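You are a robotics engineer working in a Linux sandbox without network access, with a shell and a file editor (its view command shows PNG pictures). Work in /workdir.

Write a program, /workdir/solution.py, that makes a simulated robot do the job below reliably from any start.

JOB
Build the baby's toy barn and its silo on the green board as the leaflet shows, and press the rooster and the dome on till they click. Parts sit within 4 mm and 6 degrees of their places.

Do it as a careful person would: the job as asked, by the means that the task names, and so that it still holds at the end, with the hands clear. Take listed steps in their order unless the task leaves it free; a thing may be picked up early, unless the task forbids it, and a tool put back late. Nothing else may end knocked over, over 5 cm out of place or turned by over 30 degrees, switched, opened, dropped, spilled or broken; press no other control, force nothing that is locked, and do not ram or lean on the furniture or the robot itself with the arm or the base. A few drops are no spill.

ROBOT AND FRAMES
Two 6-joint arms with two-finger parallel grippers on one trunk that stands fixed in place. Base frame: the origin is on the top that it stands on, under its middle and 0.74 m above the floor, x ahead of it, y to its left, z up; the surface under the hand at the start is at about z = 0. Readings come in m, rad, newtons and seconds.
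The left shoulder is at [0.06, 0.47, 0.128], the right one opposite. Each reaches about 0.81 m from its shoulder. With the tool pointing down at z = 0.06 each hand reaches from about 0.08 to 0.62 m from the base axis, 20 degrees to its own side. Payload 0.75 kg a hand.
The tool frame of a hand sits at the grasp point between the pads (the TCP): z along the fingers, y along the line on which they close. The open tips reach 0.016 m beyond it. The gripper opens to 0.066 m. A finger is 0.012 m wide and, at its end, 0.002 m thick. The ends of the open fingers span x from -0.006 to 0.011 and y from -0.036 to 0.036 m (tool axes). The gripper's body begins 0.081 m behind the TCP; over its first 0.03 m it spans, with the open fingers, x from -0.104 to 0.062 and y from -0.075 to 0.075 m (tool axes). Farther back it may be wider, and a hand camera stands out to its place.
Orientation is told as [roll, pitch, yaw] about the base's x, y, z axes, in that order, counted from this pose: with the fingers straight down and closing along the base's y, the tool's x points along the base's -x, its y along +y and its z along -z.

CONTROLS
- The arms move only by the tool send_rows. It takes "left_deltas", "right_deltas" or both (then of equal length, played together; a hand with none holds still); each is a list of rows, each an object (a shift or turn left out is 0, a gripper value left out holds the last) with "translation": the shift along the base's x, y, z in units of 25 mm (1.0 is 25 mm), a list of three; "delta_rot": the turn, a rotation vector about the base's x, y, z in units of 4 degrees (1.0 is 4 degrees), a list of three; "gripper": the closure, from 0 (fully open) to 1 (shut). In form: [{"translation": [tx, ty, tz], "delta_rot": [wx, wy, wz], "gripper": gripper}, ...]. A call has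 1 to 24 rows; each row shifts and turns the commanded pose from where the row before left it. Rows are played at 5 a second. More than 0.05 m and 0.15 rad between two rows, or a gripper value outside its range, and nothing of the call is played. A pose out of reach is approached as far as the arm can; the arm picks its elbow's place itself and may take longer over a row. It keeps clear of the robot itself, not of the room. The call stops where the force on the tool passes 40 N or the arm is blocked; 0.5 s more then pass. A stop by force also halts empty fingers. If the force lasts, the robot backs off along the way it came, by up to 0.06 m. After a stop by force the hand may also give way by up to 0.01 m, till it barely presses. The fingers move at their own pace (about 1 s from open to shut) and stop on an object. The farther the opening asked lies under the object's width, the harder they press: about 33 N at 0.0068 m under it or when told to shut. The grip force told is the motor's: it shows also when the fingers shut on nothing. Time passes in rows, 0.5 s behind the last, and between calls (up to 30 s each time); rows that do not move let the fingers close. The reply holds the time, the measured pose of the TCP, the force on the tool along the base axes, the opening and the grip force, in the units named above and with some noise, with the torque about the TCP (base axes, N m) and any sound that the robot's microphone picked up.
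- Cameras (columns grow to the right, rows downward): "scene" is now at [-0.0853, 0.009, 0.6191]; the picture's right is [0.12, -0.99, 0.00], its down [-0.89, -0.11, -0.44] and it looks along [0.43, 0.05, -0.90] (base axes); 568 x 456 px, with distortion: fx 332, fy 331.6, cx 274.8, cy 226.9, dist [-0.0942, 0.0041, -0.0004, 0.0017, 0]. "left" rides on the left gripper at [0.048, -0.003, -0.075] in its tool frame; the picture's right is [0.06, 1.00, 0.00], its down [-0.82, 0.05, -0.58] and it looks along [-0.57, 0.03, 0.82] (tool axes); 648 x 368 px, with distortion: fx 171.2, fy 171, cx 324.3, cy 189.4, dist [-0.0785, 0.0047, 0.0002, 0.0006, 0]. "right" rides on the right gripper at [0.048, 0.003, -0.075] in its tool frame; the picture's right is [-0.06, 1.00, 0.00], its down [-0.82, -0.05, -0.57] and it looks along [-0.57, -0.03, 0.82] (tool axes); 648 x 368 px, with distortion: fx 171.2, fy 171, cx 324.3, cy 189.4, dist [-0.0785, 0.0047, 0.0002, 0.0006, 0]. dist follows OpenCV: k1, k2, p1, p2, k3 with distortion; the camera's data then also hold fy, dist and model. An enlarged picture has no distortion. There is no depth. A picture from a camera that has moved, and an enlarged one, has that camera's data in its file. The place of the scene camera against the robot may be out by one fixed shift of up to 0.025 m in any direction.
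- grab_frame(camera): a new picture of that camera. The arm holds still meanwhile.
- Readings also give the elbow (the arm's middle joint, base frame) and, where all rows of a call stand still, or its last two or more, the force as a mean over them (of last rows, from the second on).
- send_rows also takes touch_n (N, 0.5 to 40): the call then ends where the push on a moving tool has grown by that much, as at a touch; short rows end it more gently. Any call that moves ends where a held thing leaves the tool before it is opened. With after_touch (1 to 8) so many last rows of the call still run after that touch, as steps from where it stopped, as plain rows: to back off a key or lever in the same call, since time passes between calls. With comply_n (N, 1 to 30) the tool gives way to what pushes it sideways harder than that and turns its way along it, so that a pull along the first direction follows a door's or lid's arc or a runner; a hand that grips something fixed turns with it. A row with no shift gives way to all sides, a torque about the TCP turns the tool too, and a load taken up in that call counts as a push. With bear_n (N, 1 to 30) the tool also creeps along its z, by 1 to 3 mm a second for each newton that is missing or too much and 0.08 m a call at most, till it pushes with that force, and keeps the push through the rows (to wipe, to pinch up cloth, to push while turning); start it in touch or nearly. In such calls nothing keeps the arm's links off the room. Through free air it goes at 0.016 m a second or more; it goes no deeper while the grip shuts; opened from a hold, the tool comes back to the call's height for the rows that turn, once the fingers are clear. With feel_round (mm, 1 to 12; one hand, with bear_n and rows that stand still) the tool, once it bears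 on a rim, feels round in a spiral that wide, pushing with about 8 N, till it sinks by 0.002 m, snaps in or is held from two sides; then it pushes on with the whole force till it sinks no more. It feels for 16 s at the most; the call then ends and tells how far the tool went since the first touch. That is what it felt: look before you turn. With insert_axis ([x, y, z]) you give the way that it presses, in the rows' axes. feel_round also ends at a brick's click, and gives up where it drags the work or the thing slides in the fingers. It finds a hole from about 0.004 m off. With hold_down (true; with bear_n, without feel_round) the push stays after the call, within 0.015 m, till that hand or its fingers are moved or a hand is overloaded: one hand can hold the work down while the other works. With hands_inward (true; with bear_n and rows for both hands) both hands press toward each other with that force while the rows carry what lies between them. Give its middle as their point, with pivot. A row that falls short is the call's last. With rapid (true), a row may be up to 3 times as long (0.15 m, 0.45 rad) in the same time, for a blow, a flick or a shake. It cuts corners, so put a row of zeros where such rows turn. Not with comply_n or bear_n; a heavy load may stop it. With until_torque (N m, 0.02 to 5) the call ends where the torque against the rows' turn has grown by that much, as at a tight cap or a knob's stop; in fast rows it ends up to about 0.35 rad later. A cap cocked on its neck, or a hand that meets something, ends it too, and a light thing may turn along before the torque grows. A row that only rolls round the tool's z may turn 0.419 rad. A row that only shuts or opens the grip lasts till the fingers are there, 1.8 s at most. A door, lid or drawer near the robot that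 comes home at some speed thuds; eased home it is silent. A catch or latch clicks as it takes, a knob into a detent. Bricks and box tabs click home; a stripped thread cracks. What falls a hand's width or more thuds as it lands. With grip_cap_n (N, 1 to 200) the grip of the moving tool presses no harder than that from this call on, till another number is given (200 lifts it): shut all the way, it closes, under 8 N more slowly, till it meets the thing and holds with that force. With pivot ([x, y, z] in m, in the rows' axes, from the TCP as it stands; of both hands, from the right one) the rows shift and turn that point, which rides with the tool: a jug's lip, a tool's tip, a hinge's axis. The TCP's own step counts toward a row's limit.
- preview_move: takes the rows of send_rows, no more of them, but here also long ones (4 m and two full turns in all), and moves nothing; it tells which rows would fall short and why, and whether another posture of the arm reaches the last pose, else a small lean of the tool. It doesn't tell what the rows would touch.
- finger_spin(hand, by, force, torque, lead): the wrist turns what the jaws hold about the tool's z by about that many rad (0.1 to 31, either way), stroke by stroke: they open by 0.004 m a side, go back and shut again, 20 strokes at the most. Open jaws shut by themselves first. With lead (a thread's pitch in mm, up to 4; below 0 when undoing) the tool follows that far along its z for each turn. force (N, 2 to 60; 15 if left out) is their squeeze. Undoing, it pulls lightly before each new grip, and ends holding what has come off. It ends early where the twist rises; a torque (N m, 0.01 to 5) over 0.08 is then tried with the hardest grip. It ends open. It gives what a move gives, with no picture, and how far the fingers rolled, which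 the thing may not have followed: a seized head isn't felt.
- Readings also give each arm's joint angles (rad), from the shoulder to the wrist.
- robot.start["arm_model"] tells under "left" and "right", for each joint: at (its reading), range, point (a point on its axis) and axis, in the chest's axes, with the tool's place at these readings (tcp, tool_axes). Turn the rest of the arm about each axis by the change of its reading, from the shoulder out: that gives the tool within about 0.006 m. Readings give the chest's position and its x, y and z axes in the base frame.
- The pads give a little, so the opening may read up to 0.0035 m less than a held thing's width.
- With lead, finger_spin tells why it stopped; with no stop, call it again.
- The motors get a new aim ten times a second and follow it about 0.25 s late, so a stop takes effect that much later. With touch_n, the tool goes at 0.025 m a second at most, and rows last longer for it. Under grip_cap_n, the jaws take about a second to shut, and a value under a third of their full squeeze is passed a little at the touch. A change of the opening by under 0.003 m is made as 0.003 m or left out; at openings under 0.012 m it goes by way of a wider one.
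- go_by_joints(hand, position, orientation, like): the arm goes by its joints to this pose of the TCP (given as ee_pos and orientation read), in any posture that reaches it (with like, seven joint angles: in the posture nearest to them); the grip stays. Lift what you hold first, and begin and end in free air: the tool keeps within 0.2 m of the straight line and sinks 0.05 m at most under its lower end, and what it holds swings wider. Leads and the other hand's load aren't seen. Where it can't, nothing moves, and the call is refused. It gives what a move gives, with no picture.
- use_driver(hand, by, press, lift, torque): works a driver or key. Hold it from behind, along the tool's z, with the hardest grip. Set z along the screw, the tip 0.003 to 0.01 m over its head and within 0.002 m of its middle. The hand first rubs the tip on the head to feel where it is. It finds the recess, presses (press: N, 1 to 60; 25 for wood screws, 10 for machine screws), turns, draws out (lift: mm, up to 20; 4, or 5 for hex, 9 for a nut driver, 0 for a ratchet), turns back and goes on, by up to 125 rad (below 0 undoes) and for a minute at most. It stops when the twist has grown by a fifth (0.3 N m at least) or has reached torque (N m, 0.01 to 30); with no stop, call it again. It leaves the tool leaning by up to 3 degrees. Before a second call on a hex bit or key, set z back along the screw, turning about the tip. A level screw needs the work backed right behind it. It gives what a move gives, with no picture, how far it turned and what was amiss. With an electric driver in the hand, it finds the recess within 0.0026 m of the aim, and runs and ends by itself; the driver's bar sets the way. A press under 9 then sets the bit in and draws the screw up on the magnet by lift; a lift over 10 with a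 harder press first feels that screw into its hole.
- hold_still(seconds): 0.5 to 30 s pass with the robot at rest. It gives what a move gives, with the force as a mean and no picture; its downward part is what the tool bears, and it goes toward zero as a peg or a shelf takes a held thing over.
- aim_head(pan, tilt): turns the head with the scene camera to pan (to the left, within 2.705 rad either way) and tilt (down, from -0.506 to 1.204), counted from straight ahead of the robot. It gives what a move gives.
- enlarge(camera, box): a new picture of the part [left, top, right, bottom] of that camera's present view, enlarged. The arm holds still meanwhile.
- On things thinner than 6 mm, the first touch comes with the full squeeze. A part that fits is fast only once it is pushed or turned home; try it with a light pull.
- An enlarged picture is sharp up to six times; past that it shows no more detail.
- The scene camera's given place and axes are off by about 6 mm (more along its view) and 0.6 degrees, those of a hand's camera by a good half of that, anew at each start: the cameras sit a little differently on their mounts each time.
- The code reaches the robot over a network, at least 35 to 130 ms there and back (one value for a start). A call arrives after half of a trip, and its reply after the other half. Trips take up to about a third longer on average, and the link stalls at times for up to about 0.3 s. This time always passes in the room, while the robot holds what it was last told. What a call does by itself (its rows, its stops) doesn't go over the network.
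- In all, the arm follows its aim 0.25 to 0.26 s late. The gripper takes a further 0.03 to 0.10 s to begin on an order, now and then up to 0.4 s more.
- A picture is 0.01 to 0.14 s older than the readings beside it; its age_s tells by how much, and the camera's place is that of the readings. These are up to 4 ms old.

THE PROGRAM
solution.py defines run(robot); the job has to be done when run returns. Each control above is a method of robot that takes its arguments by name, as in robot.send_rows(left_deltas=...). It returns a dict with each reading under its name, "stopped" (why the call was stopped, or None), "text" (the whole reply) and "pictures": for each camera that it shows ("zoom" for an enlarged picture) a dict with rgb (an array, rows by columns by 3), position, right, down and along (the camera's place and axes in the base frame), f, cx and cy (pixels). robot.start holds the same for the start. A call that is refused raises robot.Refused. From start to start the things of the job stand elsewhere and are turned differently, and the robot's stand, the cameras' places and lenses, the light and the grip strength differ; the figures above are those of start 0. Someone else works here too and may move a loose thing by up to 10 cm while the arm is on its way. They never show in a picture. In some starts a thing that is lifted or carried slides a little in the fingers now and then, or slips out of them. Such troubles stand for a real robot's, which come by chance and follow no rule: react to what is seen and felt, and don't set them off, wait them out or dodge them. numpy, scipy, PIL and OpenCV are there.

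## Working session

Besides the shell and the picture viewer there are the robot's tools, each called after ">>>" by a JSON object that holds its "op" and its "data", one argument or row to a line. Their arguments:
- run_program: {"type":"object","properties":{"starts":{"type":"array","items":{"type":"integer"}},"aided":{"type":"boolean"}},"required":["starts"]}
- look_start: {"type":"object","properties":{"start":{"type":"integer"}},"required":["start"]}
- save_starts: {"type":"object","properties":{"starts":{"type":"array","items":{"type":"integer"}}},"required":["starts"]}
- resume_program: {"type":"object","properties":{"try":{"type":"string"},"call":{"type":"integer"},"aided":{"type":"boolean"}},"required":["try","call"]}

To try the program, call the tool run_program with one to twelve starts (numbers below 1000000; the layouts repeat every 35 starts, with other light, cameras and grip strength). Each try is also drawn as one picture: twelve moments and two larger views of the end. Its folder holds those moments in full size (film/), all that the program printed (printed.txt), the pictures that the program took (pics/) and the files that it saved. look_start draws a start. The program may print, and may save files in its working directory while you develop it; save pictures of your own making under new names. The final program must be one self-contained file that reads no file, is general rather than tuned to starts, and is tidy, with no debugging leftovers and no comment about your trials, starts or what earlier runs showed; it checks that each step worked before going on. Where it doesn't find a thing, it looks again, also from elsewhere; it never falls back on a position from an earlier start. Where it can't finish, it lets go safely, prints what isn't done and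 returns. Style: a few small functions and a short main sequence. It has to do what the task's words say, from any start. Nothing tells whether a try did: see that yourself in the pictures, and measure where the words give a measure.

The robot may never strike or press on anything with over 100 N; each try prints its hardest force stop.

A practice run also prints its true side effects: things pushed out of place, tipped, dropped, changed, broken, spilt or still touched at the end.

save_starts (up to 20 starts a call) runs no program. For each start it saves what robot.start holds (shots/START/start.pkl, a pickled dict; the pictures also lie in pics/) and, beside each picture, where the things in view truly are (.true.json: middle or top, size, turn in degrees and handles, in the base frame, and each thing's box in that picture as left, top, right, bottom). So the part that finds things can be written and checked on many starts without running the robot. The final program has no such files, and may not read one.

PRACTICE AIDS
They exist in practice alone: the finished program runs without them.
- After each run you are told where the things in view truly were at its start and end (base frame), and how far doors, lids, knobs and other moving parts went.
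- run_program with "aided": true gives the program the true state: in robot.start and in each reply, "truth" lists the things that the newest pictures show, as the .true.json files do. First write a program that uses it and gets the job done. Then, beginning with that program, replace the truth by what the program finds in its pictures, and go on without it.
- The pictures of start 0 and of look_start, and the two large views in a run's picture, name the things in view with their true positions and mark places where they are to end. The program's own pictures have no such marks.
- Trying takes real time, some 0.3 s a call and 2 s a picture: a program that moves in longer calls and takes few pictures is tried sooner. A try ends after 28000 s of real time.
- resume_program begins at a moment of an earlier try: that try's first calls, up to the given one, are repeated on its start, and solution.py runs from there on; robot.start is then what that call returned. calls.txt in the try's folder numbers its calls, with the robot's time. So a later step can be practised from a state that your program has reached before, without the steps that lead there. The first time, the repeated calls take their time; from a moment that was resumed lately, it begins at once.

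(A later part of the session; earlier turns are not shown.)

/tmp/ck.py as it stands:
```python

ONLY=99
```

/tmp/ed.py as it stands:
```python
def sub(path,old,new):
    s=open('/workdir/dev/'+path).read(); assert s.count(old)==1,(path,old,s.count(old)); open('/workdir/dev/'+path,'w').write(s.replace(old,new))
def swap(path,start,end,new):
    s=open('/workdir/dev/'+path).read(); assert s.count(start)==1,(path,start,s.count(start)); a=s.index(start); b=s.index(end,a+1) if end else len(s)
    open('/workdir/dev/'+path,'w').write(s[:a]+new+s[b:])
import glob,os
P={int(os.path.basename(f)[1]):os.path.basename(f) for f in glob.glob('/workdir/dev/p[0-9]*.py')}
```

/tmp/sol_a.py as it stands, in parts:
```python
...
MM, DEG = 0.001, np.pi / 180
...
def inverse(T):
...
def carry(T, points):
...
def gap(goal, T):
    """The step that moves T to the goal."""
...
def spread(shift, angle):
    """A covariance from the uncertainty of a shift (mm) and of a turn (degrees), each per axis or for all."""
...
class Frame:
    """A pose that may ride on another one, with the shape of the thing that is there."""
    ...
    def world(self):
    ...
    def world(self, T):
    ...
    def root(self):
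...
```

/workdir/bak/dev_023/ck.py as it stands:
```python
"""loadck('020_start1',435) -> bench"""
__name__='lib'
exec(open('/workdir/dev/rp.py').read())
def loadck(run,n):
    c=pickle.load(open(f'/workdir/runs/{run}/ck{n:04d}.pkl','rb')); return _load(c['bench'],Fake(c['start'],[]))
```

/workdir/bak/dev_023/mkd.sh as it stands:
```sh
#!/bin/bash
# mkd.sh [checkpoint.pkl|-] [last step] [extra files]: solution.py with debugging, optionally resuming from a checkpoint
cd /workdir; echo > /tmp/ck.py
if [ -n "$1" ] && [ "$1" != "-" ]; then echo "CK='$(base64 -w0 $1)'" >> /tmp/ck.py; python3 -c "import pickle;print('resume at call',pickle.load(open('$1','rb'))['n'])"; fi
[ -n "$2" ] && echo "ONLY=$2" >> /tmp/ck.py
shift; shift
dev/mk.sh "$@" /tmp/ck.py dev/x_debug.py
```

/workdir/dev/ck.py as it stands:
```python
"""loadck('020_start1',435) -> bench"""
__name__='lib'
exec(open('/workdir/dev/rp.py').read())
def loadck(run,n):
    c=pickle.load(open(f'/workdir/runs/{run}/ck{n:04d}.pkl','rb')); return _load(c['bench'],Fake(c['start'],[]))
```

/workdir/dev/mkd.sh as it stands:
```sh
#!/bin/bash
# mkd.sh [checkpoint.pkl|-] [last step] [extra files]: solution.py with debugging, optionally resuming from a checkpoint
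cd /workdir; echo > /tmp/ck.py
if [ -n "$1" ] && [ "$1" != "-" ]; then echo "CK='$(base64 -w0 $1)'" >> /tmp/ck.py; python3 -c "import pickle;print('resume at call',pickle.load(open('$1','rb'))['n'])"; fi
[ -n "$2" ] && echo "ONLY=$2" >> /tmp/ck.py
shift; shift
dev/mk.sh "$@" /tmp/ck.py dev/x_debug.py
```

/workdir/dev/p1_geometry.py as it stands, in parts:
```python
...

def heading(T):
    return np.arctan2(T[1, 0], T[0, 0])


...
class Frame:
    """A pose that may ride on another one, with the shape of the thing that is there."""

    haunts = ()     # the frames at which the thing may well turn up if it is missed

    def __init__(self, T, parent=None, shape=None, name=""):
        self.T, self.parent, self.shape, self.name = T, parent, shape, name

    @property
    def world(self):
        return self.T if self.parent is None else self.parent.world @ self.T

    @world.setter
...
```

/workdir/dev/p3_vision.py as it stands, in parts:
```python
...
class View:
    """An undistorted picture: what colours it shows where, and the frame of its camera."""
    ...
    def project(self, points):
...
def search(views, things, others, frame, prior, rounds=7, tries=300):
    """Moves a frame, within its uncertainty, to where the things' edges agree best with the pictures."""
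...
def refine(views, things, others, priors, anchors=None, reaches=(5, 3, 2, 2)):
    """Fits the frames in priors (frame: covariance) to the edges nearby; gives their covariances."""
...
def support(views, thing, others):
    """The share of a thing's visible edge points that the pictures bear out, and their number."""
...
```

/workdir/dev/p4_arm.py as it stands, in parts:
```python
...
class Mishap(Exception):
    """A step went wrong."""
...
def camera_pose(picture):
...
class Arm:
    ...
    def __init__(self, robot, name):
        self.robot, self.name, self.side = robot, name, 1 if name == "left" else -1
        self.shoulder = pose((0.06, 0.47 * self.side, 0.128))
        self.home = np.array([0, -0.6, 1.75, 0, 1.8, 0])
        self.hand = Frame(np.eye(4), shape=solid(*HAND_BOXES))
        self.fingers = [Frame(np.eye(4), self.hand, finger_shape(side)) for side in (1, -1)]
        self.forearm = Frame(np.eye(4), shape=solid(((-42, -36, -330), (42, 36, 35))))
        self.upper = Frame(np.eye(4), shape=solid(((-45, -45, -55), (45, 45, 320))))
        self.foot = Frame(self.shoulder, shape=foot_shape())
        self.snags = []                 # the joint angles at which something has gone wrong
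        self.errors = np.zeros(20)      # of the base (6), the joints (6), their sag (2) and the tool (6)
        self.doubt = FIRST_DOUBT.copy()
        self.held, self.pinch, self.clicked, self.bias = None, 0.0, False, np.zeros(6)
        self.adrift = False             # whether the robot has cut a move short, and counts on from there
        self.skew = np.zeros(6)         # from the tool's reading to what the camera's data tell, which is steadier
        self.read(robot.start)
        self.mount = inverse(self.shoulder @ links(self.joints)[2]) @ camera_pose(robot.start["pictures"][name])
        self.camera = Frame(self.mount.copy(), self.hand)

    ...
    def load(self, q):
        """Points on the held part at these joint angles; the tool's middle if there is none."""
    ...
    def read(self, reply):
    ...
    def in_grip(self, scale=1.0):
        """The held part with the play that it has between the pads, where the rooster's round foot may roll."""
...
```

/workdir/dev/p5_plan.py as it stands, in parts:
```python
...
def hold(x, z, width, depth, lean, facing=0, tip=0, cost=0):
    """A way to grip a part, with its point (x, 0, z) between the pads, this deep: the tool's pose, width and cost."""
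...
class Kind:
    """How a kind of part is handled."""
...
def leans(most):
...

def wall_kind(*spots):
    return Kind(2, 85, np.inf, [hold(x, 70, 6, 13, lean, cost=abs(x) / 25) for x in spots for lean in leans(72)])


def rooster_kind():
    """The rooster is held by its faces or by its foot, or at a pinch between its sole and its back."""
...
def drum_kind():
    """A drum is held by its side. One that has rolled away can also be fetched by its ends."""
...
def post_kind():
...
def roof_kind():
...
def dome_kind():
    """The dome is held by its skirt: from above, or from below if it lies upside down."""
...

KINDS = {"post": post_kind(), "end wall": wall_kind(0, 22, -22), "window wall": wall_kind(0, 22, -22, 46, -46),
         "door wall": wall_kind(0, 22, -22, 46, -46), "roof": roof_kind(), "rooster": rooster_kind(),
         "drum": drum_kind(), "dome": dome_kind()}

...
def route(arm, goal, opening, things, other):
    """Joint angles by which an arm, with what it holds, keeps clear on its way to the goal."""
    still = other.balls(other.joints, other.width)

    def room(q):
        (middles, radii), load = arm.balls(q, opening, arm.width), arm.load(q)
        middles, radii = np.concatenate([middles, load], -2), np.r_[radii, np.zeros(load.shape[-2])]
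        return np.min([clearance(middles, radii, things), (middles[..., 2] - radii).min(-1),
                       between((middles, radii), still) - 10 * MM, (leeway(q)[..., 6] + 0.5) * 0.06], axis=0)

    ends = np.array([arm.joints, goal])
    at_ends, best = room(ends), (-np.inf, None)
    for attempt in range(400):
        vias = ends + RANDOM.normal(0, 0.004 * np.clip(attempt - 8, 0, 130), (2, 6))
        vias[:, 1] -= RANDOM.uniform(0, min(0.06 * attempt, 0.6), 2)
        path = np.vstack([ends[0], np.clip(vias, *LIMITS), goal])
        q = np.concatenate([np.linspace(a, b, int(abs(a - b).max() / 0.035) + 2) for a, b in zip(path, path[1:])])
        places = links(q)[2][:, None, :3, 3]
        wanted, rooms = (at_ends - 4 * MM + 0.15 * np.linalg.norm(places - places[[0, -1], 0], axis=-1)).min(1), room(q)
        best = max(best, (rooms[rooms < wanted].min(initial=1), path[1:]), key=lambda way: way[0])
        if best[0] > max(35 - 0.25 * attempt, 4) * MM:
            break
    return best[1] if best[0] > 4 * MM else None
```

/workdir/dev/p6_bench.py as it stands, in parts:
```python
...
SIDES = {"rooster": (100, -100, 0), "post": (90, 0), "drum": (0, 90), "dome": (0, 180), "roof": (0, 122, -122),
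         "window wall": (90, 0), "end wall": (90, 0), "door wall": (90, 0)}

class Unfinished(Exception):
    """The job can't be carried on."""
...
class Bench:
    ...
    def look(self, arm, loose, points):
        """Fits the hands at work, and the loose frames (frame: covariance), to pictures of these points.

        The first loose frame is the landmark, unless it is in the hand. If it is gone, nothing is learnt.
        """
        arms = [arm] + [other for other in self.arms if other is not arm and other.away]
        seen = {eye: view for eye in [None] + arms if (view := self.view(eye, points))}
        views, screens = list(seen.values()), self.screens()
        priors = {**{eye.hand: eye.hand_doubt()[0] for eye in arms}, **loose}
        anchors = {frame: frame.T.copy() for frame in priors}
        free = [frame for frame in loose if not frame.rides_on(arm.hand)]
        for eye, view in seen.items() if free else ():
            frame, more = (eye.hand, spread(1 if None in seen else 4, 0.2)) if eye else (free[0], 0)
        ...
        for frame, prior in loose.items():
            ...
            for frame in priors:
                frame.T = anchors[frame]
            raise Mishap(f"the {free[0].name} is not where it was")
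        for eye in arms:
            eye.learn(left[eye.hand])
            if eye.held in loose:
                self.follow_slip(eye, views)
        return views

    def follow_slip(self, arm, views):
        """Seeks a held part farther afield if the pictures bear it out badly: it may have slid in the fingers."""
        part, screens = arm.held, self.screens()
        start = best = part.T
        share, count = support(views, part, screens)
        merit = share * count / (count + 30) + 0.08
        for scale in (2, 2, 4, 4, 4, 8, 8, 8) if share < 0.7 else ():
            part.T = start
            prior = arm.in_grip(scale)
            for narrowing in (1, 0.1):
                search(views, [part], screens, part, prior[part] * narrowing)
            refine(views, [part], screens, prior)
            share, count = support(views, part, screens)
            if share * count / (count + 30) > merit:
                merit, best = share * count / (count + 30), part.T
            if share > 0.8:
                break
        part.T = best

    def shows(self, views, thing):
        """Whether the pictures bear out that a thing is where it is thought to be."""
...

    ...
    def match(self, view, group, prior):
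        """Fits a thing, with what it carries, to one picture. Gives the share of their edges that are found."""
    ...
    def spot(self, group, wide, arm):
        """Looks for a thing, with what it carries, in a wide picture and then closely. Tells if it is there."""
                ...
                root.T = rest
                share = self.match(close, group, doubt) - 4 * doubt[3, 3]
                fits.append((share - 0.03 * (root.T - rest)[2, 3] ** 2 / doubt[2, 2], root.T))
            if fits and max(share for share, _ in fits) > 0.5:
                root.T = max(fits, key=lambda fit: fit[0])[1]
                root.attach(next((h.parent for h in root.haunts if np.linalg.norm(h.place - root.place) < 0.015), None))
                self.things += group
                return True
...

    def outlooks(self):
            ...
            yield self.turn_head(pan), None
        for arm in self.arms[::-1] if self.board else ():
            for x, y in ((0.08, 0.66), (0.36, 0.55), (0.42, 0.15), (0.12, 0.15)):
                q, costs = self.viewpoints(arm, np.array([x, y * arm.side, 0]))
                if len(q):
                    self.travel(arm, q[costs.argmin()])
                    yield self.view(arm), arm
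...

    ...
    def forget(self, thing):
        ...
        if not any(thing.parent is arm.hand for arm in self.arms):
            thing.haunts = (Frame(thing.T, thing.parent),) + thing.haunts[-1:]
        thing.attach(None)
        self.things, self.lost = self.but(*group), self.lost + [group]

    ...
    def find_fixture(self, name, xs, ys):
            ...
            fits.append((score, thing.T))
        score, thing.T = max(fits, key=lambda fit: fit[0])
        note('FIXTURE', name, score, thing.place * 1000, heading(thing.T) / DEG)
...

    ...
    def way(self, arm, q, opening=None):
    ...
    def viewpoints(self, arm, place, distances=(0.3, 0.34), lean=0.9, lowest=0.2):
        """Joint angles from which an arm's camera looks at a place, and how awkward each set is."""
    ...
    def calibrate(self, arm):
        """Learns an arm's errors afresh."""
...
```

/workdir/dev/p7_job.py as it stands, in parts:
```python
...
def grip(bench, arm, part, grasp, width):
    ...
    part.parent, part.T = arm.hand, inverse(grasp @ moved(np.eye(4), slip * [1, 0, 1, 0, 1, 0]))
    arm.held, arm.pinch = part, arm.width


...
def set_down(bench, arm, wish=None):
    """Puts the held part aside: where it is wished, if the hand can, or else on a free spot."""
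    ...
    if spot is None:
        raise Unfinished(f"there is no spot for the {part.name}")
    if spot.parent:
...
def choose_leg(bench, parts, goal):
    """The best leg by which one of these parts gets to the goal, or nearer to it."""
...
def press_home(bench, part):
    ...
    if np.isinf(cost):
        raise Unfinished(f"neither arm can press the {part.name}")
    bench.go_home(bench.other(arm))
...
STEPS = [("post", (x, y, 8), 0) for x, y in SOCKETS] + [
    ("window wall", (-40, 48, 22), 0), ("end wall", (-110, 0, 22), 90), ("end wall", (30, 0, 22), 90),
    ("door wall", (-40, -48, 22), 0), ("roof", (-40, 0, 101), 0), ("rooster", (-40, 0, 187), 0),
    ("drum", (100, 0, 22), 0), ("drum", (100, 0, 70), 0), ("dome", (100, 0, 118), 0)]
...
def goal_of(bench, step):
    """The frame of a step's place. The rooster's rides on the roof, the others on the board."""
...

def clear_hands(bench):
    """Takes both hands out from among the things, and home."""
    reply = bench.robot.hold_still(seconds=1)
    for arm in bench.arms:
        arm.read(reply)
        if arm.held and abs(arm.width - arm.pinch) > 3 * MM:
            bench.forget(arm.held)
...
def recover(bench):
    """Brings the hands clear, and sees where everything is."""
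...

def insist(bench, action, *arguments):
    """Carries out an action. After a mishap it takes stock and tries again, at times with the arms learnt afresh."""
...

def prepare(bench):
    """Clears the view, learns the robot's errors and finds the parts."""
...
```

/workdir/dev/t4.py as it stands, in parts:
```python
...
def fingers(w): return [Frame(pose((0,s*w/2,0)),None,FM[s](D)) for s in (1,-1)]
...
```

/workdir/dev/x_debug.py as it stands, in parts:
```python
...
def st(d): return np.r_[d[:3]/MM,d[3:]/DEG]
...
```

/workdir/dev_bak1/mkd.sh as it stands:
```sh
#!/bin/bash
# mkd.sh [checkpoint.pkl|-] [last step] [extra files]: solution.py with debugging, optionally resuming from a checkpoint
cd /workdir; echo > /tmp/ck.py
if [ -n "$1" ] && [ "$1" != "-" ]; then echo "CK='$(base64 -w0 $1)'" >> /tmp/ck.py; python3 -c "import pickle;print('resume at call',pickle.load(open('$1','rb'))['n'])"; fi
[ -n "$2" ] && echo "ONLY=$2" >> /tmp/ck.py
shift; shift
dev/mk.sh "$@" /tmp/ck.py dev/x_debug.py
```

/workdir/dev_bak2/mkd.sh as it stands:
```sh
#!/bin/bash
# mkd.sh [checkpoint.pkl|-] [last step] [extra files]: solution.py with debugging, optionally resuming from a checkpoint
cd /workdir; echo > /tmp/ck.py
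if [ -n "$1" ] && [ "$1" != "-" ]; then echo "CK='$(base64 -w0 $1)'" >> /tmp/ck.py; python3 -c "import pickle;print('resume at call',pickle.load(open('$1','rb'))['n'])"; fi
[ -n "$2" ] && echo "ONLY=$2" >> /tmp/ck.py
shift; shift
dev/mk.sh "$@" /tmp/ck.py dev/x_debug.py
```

View /workdir/view/b.jpg

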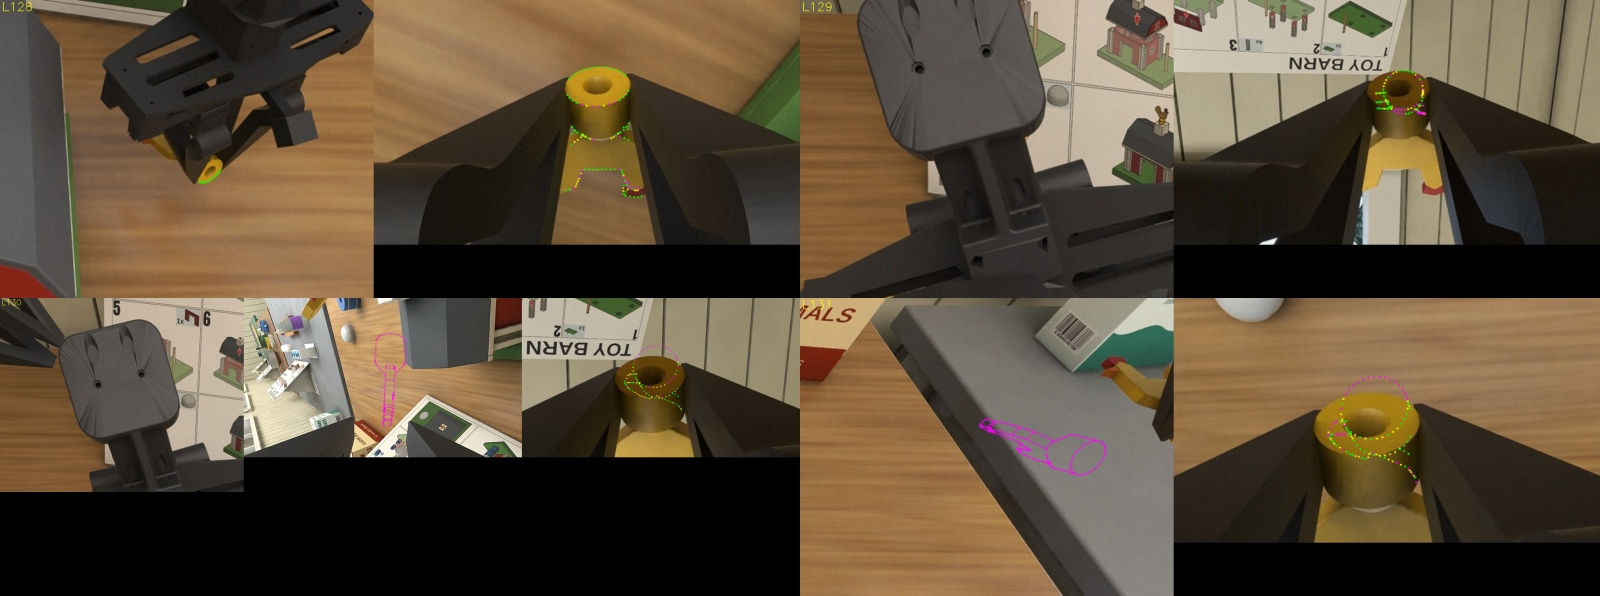

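View /workdir/view/a.jpg

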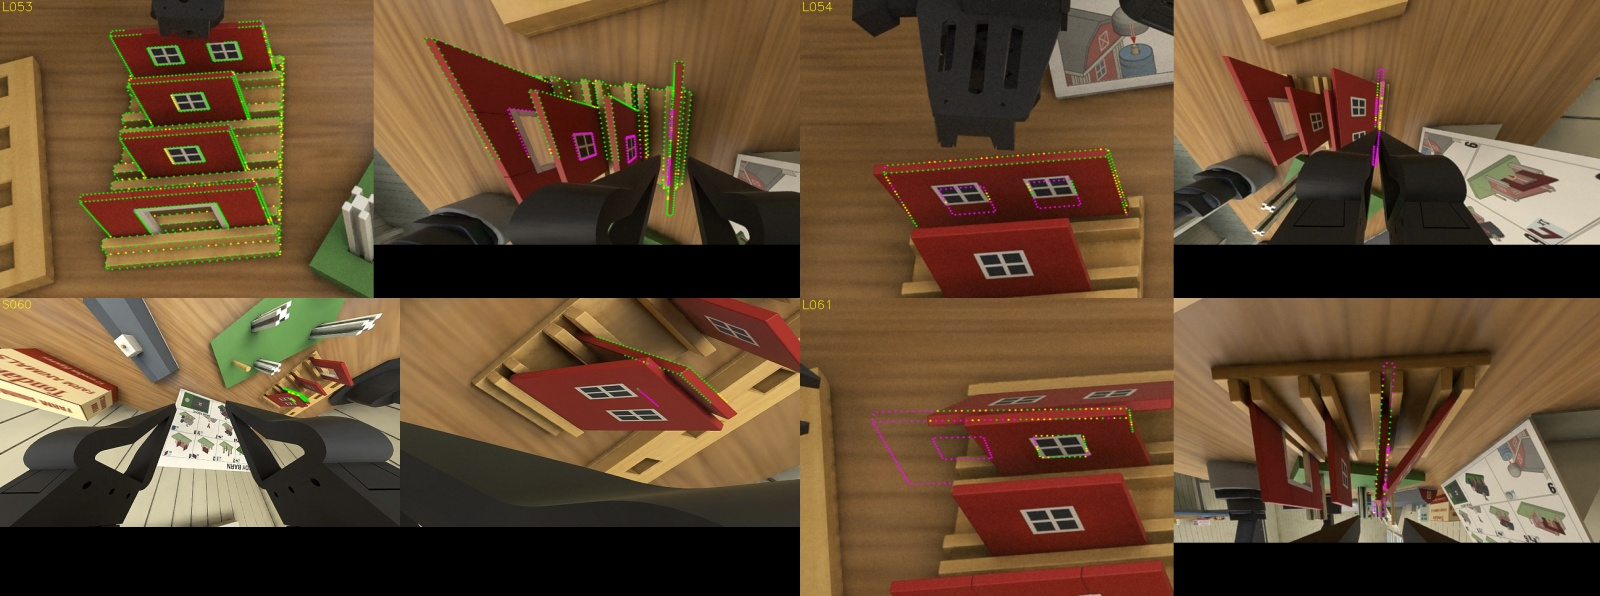

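```bash
cd /workdir && python3 - <<'E'
import glob,re
for d in sorted(glob.glob('runs/02[3-8]_*'))+sorted(glob.glob('runs/034_*')):
    try: L=open(d+'/log.txt').read().split('\n')
    except: continue
    step=''
    for i,l in enumerate(L):
        if l.startswith('==== STEP'): step=l; k=i
        if ('STOPPED' in l and 'held thing' in l) or 'has left the fingers' in l:
            prev=[x.split()[0] if not x.startswith(' ') else x.split()[0] for x in L[k+1:i] if x.strip()]
            m=re.search(r'row (\d+) \((\w+)',l); p=re.search(r'%s_ee_pos: (\[.*?\])'%(m.group(2) if m else 'x'),l)
            print(d[5:],step[10:26],'|',m and m.groups(),p and p.group(1),'|',' '.join(x[:4] for x in prev if x not in('settle','travel'))[-60:])
E
ls -d runs/02[3-8]_* runs/034_* | wc -l; grep -hE '^L.* (roost|post|windo|end w|door |roof|drum|dome)\[' runs/02[68]_*/log.txt runs/034_*/log.txt | wc -l
```

```text
023_start65 10 rooster call  | ('1', 'right') [0.2507, -0.0334, 0.3177] | L117 HAND L118 L119 L120
025_start65 13 dome call 245 | ('6', 'right') [0.1281, -0.0786, 0.1183] | LEG L444 L445 L446
026_start55 12 drum call 610 | ('8', 'right') [0.1775, -0.3237, 0.087] | LEG L132 L133
026_start73 9 roof call 455  | ('8', 'right') [0.3376, -0.1668, 0.1245] | LEG L102 L103
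026_start73 9 roof call 479  | ('4', 'right') [0.3272, -0.1815, 0.2198] | LEG L105 L106 L107
028_start68 11 drum call 624 | ('7', 'right') [0.2721, -0.3537, 0.0813] | LEG L126 L127
028_start99 12 drum call 654 | ('6', 'right') [0.3525, -0.0646, 0.2147] | LEG L139 L140 L141
034_start103 11 drum call 648 | ('9', 'right') [0.3095, -0.2316, 0.2678] | LEG L134 L135 L136
034_start109 11 drum call 621 | ('7', 'right') [0.315, -0.1152, 0.2078] | LEG L130 L131 L132
034_start109 13 dome call 758 | ('6', 'right') [0.4241, -0.4507, 0.0572] | LEG L158 L159
034_start111 5 window wall ca | ('1', 'left') [0.3275, 0.1759, 0.131] | LEG L052 L053 L054
63
5048
```

```bash
cd /workdir && python3 - <<'E'
import glob,re,numpy as np
for d in sorted(glob.glob('runs/02[5689]_*'))+sorted(glob.glob('runs/034_*')):
    L=open(d+'/log.txt').read().split('\n')
    for i,l in enumerate(L):
        if l.startswith('L') and l[1].isdigit():
            for m in re.finditer(r' (roost|post|windo|end w|door |roof|drum|dome)\[(.*?)\]([\d./,]+)',l):
                v=np.array(m.group(2).split(),float)
                if np.linalg.norm(v[:3])>11 or np.linalg.norm(v[3:])>9:
                    nxt=next((x for x in L[i+1:] if x.startswith(('L','Mis','===')) and not x.startswith('LEG')),'')
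                    m2=re.search(r' %s\[(.*?)\]([\d./,]+)'%m.group(1),nxt)
                    print(d[5:],l[:4],m.group(0),'->',m2.group(0) if m2 else nxt[:60])
E
grep -B3 -A2 -E 'travel off 1[0-9]' runs/034_*/log.txt | cut -c1-170
```

```text
025_start50 L103  roof[2.8 15.7 0.1 0.1 -0.  2.4]0.24/472,0.27/358 -> Mishap: the roof is not where it was
026_start54 L113  roost[0.3 0.2 0.2 26.  1.8 0.3]0.84/19,0.88/189 ->  roost[0. -0.1 -0.2 0.6 -0.1 0.2]0.65/178,0.85/191
026_start57 L098  door [-12.1  0.1 20.  0.1  1.8  0.1]0.89/57,0.68/170 ->  door [0.1 -0.  1.7 -0.1 1.1 -0.1]0.86/88,0.73/171,0.81/171
026_start57 L119  roost[-0.1 -0.2  0.4 -18.3 -2.1  2. ]0.82/208,0.90/172 ->  roost[-0.2 -0.2 0.2 -0.5 -0.2 0.1]0.82/207,0.79/170,0.92/171
026_start70 L141  drum[-1.7 -0. 11.6 -0. -0.7 -0. ]0.90/107,0.86/77 ->  drum[-0.3 -0.1 0.5 0. -0.1 0. ]0.89/104,0.84/77
029_start84 L107  drum[-2.1 11.1 -0.1 -0.1 0.  4. ]0.00/14,0.41/164 -> Mishap: the drum is not where it was
029_start88 L089  roof[-1. -4.2 10.6 6.2 3.6 0.9]0.79/418,0.93/359 ->  roof[-0.5 0.3 0.4 0.2 0.1 0. ]0.76/387,0.94/353
029_start91 L188  roof[-9.1 2.7 10.6 1.5 3.4 -0.9]0.94/215,0.91/287 ->  roof[-0.2 0.  0.2 0.1 0.1 -0. ]0.88/232,0.89/275
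034_start100 L158  dome[-1.1 -0.  1.8 -0.1 9.4 -0. ]0.67/39,0.88/68 ->  dome[0.5 0. -1.1 -0. -1.8 0. ]0.77/39,0.75/59
034_start103 L113  roost[0.2 -0.1 0. 32.  2.6 3.2]0.83/207,0.41/135 ->  roost[0.6 -0.6 0.7 0.5 0.1 0.2]0.80/206,0.81/165,0.26/149
034_start107 L091  end w[2.6 0.4 14.3 -0.1 -0.3 0.5]0.96/169,0.81/125 ->  end w[0.5 0.2 0.8 -0.  0.2 -0.1]0.96/121,0.65/120,0.80/124
034_start107 L104  door [-2.2 -0.4 10.8 0.3 -0.5 0.6]0.78/162,0.79/101 ->  door [-0.1 0.8 4.2 -0.4 0.3 -0.2]0.83/29,0.77/97,0.98/137
034_start107 L118  roof[2.8 -0.4 13.2 0.3 0.6 0.1]0.73/362,0.85/295 ->  roof[-0.8 -0.1 0.  0.1 -0.8 -0. ]0.94/270,0.83/295,0.77/327
034_start107 L129  roost[-19.6  0.2 48.5 -28.8 30.9  4.1]0.00/0,0.64/118 -> L130 c638 denied
034_start111 L054  windo[-9.7 1.2 51. -1. -1.4 0.2]0.61/225,0.12/98 -> Mishap: the left arm was stopped: stopped in row 1 (left han
runs/034_start103/log.txt-==== STEP 6 end wall call 278 t382
runs/034_start103/log.txt-LEG end wall left cost 2.2 spot False axis [ 0.4  0.  -0.9] [ 1.1  0.  73.8]
runs/034_start103/log.txt-   travel off 6.7
runs/034_start103/log.txt:   travel off 11.3
runs/034_start103/log.txt-L064 c282 t392 l hand[1.4 -0.1 -0.3 0.2 -0.1 0.1] stand[-0.8 -0.  0.1 -0.  0. -0. ]0.83/465,0.78/506 end w[-0.  0.1 0.1 0.1 0.1 0. ]0.99/167,0.7
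runs/034_start103/log.txt-L065 c285 t395 l hand[0.2 0. -0.8 -0.1 -0. -0.1] stand[0.  0.1 -0.1 0.  0.  0. ]0.85/447,0.81/411 end w[0.1 -0.2 0.2 -0.1 -0. -0.2]0.99/134,0.67
--
runs/034_start103/log.txt-PLACED door wall [ 0.9  1.  -0.4  0.8 -0.  -0.1]
runs/034_start103/log.txt-==== STEP 9 roof call 460 t605
runs/034_start103/log.txt-LEG roof right cost 0.1 spot False axis [ 0.2  0.  -1. ] [ 0.8  0.  83.3]
runs/034_start103/log.txt:   travel off 11.1
runs/034_start103/log.txt-   travel off 3.6
runs/034_start103/log.txt-L102 c464 t616 r hand[0.6 -0.6 -0.5 -0.  0.1 -0. ] roof[0.  0.3 0.2 -0. -0. -0.1]0.86/458,0.98/406
--
runs/034_start104/log.txt-==== STEP 7 end wall call 411 t549
runs/034_start104/log.txt-LEG end wall left cost 4.2 spot False axis [ 0.4  0.  -0.9] [ 1.1  0.  73.8]
runs/034_start104/log.txt-   travel off 3.8
runs/034_start104/log.txt:   travel off 10.4
runs/034_start104/log.txt-L089 c415 t558 l hand[0.6 0.3 7.2 -0.9 -0.4 -0.2] stand[-0.2 0.  0.1 0.  0.1 0.1]0.95/609,0.82/486 end w[-0.3 0.3 -0.2 0.5 0. -0. ]0.94/156,0.66
runs/034_start104/log.txt-L090 c418 t560 l hand[0.1 0.3 0.1 0.2 -0. -0.1] stand[-0.3 -0.1 0.3 -0.  0.1 -0. ]0.95/601,0.84/490 end w[-0.3 0.4 -0.3 0.2 0.  0. ]0.96/142,0.6
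--
runs/034_start106/log.txt-PLACED end wall [-0.9  0.3 -0.5  0.2 -0.2 -0.2]
runs/034_start106/log.txt-==== STEP 8 door wall call 455 t666
runs/034_start106/log.txt-LEG door wall right cost 0.5 spot False axis [-0.4  0.  -0.9] [-1.1  0.  73.8]
runs/034_start106/log.txt:   travel off 15.6
runs/034_start106/log.txt-   travel off 1.6
runs/034_start106/log.txt-L096 c460 t680 r hand[-0.2 0.6 0.3 0.1 -0.2 -0.1] stand[-0.1 -0.  0.1 0.  0.1 0.1]0.93/188,0.89/635 door [-0.1 0.1 -0.1 0.2 -0. -0.2]0.99/84,0.7
```

```bash
cd /workdir && python3 - <<'E'
exec(open('/tmp/ed.py').read())
swap(P[6],'    def follow_slip(','    def shows(','''    def follow_slip(self, arm, views):
        """Seeks a held part farther afield if the pictures bear it out badly: it may have slid in the fingers."""
        part, screens, starts = arm.held, self.screens(), (arm.held.T, arm.gripped)
        share, count = support(views, part, screens)
        fits = [(share * count / (count + 30) + 0.08, part.T)]
        for scale, part.T in itertools.product((2, 4, 4, 8, 8), starts) if share < 0.7 else ():
            prior = arm.in_grip(scale)
            for narrowing in (1, 0.1):
                search(views, [part], screens, part, prior[part] * narrowing)
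            refine(views, [part], screens, prior)
            share, count = support(views, part, screens)
            slid = min(np.linalg.norm((inverse(part.T) - inverse(T))[:3, 3]) for T in starts)
            fits.append((share * count / (count + 30) - 5 * slid, part.T))
            if share > 0.8:
                break
        part.T = best_of(fits)[1]

''')
sub(P[1],'''def heading(T):''','''def best_of(choices):
    """Of several choices, each of which begins with its score, the one that scores highest."""
    return max(choices, key=lambda choice: choice[0])


def heading(T):''')
sub(P[7],'''    arm.held, arm.pinch = part, arm.width''','''    arm.held, arm.gripped, arm.pinch = part, part.T, arm.width''')
sub(P[4],'''        self.held, self.pinch, self.clicked, self.bias = None, 0.0, False, np.zeros(6)
''','''        self.held, self.gripped, self.pinch = None, None, 0.0       # a part, with its pose and width as it was gripped
        self.clicked, self.bias = False, np.zeros(6)
''')
sub(P[6],'''        score, thing.T = max(fits, key=lambda fit: fit[0])''','''        score, thing.T = best_of(fits)''')
sub(P[5],'''        best = max(best, (rooms[rooms < wanted].min(initial=1), path[1:]), key=lambda way: way[0])''','''        best = best_of([best, (rooms[rooms < wanted].min(initial=1), path[1:])])''')
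sub(P[6],'''         "window wall": (90, 0), "end wall": (90, 0), "door wall": (90, 0)}''','''         **dict.fromkeys(("window wall", "end wall", "door wall"), (90, 0, 20, 40, 60))}''')
sub(P[6],'''                share = self.match(close, group, doubt) - 4 * doubt[3, 3]
                fits.append((share - 0.03 * (root.T - rest)[2, 3] ** 2 / doubt[2, 2], root.T))
            if fits and max(share for share, _ in fits) > 0.5:
                root.T = max(fits, key=lambda fit: fit[0])[1]
''','''                share = self.match(close, group, doubt) - 4 * doubt[3, 3]
                share -= 0.08 * min(sum(np.linalg.norm(root.place - place) < 0.012 for place in root.missed), 3)
                fits.append((share - 0.03 * (root.T - rest)[2, 3] ** 2 / doubt[2, 2], root.T))
            if fits and best_of(fits)[0] > 0.5:
                root.T = best_of(fits)[1]
''')
sub(P[6],'''            thing.haunts = (Frame(thing.T, thing.parent),) + thing.haunts[-1:]
''','''            thing.haunts = (Frame(thing.T, thing.parent),) + thing.haunts[-1:]
            thing.missed += (thing.place,)
''')
sub(P[1],'''    haunts = ()     # the frames at which the thing may well turn up if it is missed
''','''    haunts = ()     # the frames at which the thing may well turn up if it is lost
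    missed = ()     # the places at which it was thought to be, and then was not seen
''')
sub(P[6],'''        for arm in self.arms[::-1] if self.board else ():
            for x, y in ((0.08, 0.66), (0.36, 0.55), (0.42, 0.15), (0.12, 0.15)):
                q, costs = self.viewpoints(arm, np.array([x, y * arm.side, 0]))
''','''        for arm in self.arms[::-1] if self.board else ():
            places = [(x, y * arm.side, 0) for x, y in ((0.08, 0.66), (0.36, 0.55), (0.42, 0.15), (0.12, 0.15))]
            for place in [group[0].haunts[0].place for group in self.lost if group[0].haunts] + places:
                q, costs = self.viewpoints(arm, np.array(place))
''')
sub(P[5],'''def wall_kind(*spots):
    return Kind(2, 85, np.inf, [hold(x, 70, 6, 13, lean, cost=abs(x) / 25) for x in spots for lean in leans(72)])
''','''def wall_kind(end, *spots):
    """A wall is held near its top. One that leans on something can also be fetched by an end."""
    holds = [hold(x, 70, 6, 13, lean, cost=abs(x) / 25) for x in spots for lean in leans(72)]
    holds += [hold(side * end, z, 6, 6, side * lean, cost=8)
              for side in (1, -1) for z in (45, 65) for lean in (45, 60, 75)]
    return Kind(2, 85, np.inf, holds)
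''')
sub(P[5],'''KINDS = {"post": post_kind(), "end wall": wall_kind(0, 22, -22), "window wall": wall_kind(0, 22, -22, 46, -46),
         "door wall": wall_kind(0, 22, -22, 46, -46), "roof": roof_kind(), "rooster": rooster_kind(),
         "drum": drum_kind(), "dome": dome_kind()}''','''KINDS = {"post": post_kind(), "end wall": wall_kind(33, 0, 22, -22), "roof": roof_kind(), "rooster": rooster_kind(),
         "drum": drum_kind(), "dome": dome_kind(),
         **dict.fromkeys(("window wall", "door wall"), wall_kind(55, 0, 22, -22, 46, -46))}''')
swap(P[7],'def insist(','def prepare(','''def empty_hands(bench):
    """Sets down what the hands hold, and takes them clear."""
    for arm in bench.arms:
        if arm.held:
            set_down(bench, arm)
    clear_hands(bench)


def insist(bench, action, *arguments):
    """Carries out an action. After a mishap it takes stock and tries again.

    If the mishaps go on, it learns the arms' errors afresh and takes the part anew.
    """
    for attempt in range(12):
        try:
            if attempt:
                recover(bench)
            for arm in bench.arms if attempt % 4 == 2 and bench.board else ():
                bench.calibrate(arm)
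            if attempt in (4, 8):
                empty_hands(bench)
            return action(*arguments)
        except Mishap as mishap:
            print("Mishap:", mishap)
            for arm in bench.arms:
                arm.snags += [arm.joints] * arm.away
    raise Unfinished("too many mishaps")


''')
sub(P[7],'''        clear_hands(bench)
        for arm in bench.arms:
            if arm.held:
                set_down(bench, arm)
        clear_hands(bench)
    except (Unfinished, Mishap, bench.robot.Refused) as reason:''','''        clear_hands(bench)
        empty_hands(bench)
    except (Mishap, bench.robot.Refused) as reason:''')
sub(P[7],'''raise Unfinished(f"there is no spot for the {part.name}")''','''raise Mishap(f"there is no spot for the {part.name}")''')
sub(P[7],'''raise Unfinished(f"neither arm can press the {part.name}")''','''raise Mishap(f"neither arm can press the {part.name}")''')
E
cat > dev/u10.py <<'E'
__name__='lib'
exec(open('/workdir/dev/ck.py').read())
def note(*a): print('  ',*a)
b0,_=load('034_start107','L128'); G=b0.args[0].held.T
for tag in ('L129','L131','L132'):
    b,pics=load('034_start107',tag); arm,fs,cs,points=b.args; arm.gripped=G
    views=b.look(arm,dict(zip(fs,cs)),points); print(tag,st(gap(arm.held.T,G)),support(views,arm.held,b.screens()))
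for run,tag in (('026_start57','L098'),('026_start54','L113'),('034_start103','L113'),('034_start107','L091'),('034_start107','L104'),('034_start107','L118'),('026_start70','L141')):
    b,pics=load(run,tag); arm,fs,cs,points=b.args; G=arm.gripped=arm.held.T
    views=b.look(arm,dict(zip(fs,cs)),points); print(run,tag,st(gap(arm.held.T,G)),support(views,arm.held,b.screens()))
for run,tag in (('034_start111','S055'),('034_start111','S060')):
    b,pics=load(run,tag); group,arm,cam=b.args; wide=View(pics[0],cam)
    closes=[View(p,arm.camera if arm else Frame(b.level@camera_pose(p))) for p in pics[1:]]
    def view(arm,points):
        c=points.mean(0); d=[abs(v.project(c)[0]-v.size/2).max()/v.size[0] for v in closes]
        return closes[int(np.argmin(d))] if min(d)<0.3 else None
    b.view=view; t=time.time(); ok=b.spot(group,wide,arm); r=group[0]
    print(run,r.name,ok,r.place*1000,'middle',carry(r.world,np.vstack(r.shape.corners).max(0)*[0,0,.5])*1000,'tilt %.0f'%(np.arccos(r.world[2,2])/DEG),'%.0fs'%(time.time()-t))
    if ok:
        step=[s for s in STEPS if s[0]==r.name][-1]
        try: choose_leg(b,[r],goal_of(b,step).world)
        except Mishap as m: print(m)
E
timeout 550 python3 dev/u10.py
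```

```text
L129 [-0.18 -0.04  0.7  -1.1  -0.49  0.61] (np.float64(0.4774774774774775), 111)
L131 [-0.01 -0.02  0.37  0.63 -0.16  0.04] (np.float64(0.47560975609756095), 164)
L132 [ 0.29  0.02 -0.49 -0.02  0.46 -0.16] (np.float64(0.5731225296442688), 253)
026_start57 L098 [-12.37  -0.29  18.69   0.35   1.04   0.31] (np.float64(0.8391608391608392), 143)
026_start54 L113 [ 0.33  0.37 -0.95 23.16 -3.52  0.68] (np.float64(0.815), 200)
034_start103 L113 [ 0.31  0.07 -0.06 29.87  3.06  3.28] (np.float64(0.6491228070175439), 342)
034_start107 L091 [ 2.59  0.34 14.34 -0.07 -0.27  0.42] (np.float64(0.8934707903780069), 291)
034_start107 L104 [-2.46  0.08 13.6  -0.07 -0.19  0.53] (np.float64(0.8821292775665399), 263)
034_start107 L118 [ 2.81 -0.44 13.2   0.35  0.6   0.07] (np.float64(0.7579908675799086), 657)
026_start70 L141 [-1.74 -0.04 11.51 -0.03 -0.72 -0.04] (np.float64(0.8579234972677595), 183)
034_start111 window wall True [304.85 197.89  22.48] middle [277.56 195.69  54.33] tilt 41 2s
   LEG window wall left cost 12.1 spot False axis [ 0.87  0.   -0.5 ] [-62.41   0.    52.17]
034_start111 window wall True [307.85 188.66  27.16] middle [280.73 186.6   59.17] tilt 40 3s
   LEG window wall left cost 24.1 spot False axis [-0.41  0.   -0.91] [49.5   0.   71.72]
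```

```bash
cd /workdir && python3 - <<'E'
exec(open('/tmp/ed.py').read())
swap(P[6],'    def follow_slip(','    def shows(','''    def seek(self, views, part, starts, doubt):
        """Seeks a part farther afield if the pictures bear it out badly: from these poses, with a growing doubt."""
        screens, middle = self.screens(), np.vstack(part.shape.corners).mean(0)
        share, count = support(views, part, screens)
        fits = [(share * count / (count + 30) + 0.08, part.T)]
        for scale, part.T in itertools.product((2, 4, 4, 8, 8), starts) if share < 0.7 else ():
            prior = doubt(scale)
            for narrowing in (1, 0.1):
                search(views, [part], screens, part, prior[part] * narrowing)
            refine(views, [part], screens, prior)
            share, count = support(views, part, screens)
            far = min(np.linalg.norm(carry(part.T - T, middle)) for T in starts)
            fits.append((share * count / (count + 30) - 5 * far, part.T))
            if share > 0.8:
                break
        part.T = best_of(fits)[1]

''')
sub(P[6],'''                frame.T = anchors[frame]
            raise Mishap''','''                frame.T = anchors[frame]
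            if free[0].name in KINDS and free[0].parent is None:
                self.seek(views, free[0], [free[0].T] * 2, lambda scale: {free[0]: spread(2 * scale, scale)})
            raise Mishap''')
sub(P[6],'''                self.follow_slip(eye, views)''','''                self.seek(views, eye.held, [eye.held.T, eye.gripped], eye.in_grip)''')
E
sed -i 's/^for run,tag in ((.034_start111.*/for run,tag in ():/' dev/u10.py; timeout 500 python3 dev/u10.py; dev/mkd.sh runs/034_start111/ck0251.pkl 6
```

```text
L129 [-0.18 -0.04  0.7  -1.1  -0.49  0.61] (np.float64(0.4774774774774775), 111)
L131 [-0.01 -0.02  0.37  0.63 -0.16  0.04] (np.float64(0.47560975609756095), 164)
L132 [ 0.29  0.02 -0.49 -0.02  0.46 -0.16] (np.float64(0.5731225296442688), 253)
026_start57 L098 [-12.37  -0.29  18.69   0.35   1.04   0.31] (np.float64(0.8391608391608392), 143)
026_start54 L113 [ 0.33  0.37 -0.95 23.16 -3.52  0.68] (np.float64(0.815), 200)
034_start103 L113 [ 0.31  0.07 -0.06 29.87  3.06  3.28] (np.float64(0.6491228070175439), 342)
034_start107 L091 [ 2.59  0.34 14.34 -0.07 -0.27  0.42] (np.float64(0.8934707903780069), 291)
034_start107 L104 [-2.46  0.08 13.6  -0.07 -0.19  0.53] (np.float64(0.8821292775665399), 263)
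034_start107 L118 [ 2.81 -0.44 13.2   0.35  0.6   0.07] (np.float64(0.7579908675799086), 657)
026_start70 L141 [-1.74 -0.04 11.51 -0.03 -0.72 -0.04] (np.float64(0.8579234972677595), 183)
resume at call 251
2173 solution.py
```

>>> {"op": "resume_program", "data": {
  "try": "034_start111",
  "call": 251,
  "aided": true
}}

```text
start 111: the program ran to its end; ended at 629 s after 204 calls; force stops 0; side effects: none; picture: runs/035_start111/film.png
truly, at the start (base frame, m): barn board middle [0.228, -0.067, 0.065], turned -28.0 degrees; window wall middle [0.318, 0.183, 0.05], turned -85.0 degrees; end wall middle [0.269, 0.179, 0.05], turned -85.0 degrees; end wall middle [0.219, 0.175, 0.05], turned -85.0 degrees; door wall middle [0.169, 0.171, 0.05], turned -85.0 degrees; corner post middle [0.15, 0.321, 0.055], turned -71.0 degrees; corner post middle [0.202, 0.339, 0.055], turned -71.0 degrees; corner post middle [0.255, 0.357, 0.055], turned -71.0 degrees; corner post middle [0.308, 0.376, 0.055], turned -71.0 degrees; barn roof middle [0.433, -0.37, 0.049], turned -127.0 degrees; silo drum middle [0.241, -0.455, 0.024], turned -72.0 degrees; silo drum middle [0.039, -0.277, 0.024], turned -13.0 degrees; rooster vane middle [0.228, -0.367, 0.006], turned 51.0 degrees; silo dome middle [0.18, -0.616, 0.017], turned 64.0 degrees; barn leaflet middle [0.561, -0.007, 0.133], turned -80.0 degrees; slotted stand middle [0.244, 0.177, 0.011], turned -85.0 degrees
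truly, at the end (base frame, m): barn board middle [0.228, -0.067, 0.065], turned -28.0 degrees; window wall middle [0.216, -0.006, 0.064], turned -28.0 degrees; end wall middle [0.131, -0.017, 0.064], turned -118.0 degrees; end wall middle [0.219, 0.175, 0.05], turned -85.0 degrees; door wall middle [0.169, 0.171, 0.05], turned -85.0 degrees; corner post middle [0.233, -0.123, 0.058], turned 62.0 degrees; corner post middle [0.278, -0.038, 0.058], turned -28.0 degrees; corner post middle [0.108, -0.059, 0.058], turned -28.0 degrees; corner post middle [0.153, 0.027, 0.058], turned 153.0 degrees; barn roof middle [0.433, -0.37, 0.049], turned -127.0 degrees; silo drum middle [0.241, -0.455, 0.024], turned -72.0 degrees; silo drum middle [0.039, -0.277, 0.024], turned -13.0 degrees; rooster vane middle [0.228, -0.367, 0.006], turned 51.0 degrees; silo dome middle [0.18, -0.616, 0.017], turned 64.0 degrees; post holder middle [0.224, 0.348, 0.01], turned -71.0 degrees; slotted stand middle [0.244, 0.177, 0.011], turned -85.0 degrees
Stopped: enough
Not done: end wall, door wall, roof, rooster, drum, drum, dome
```

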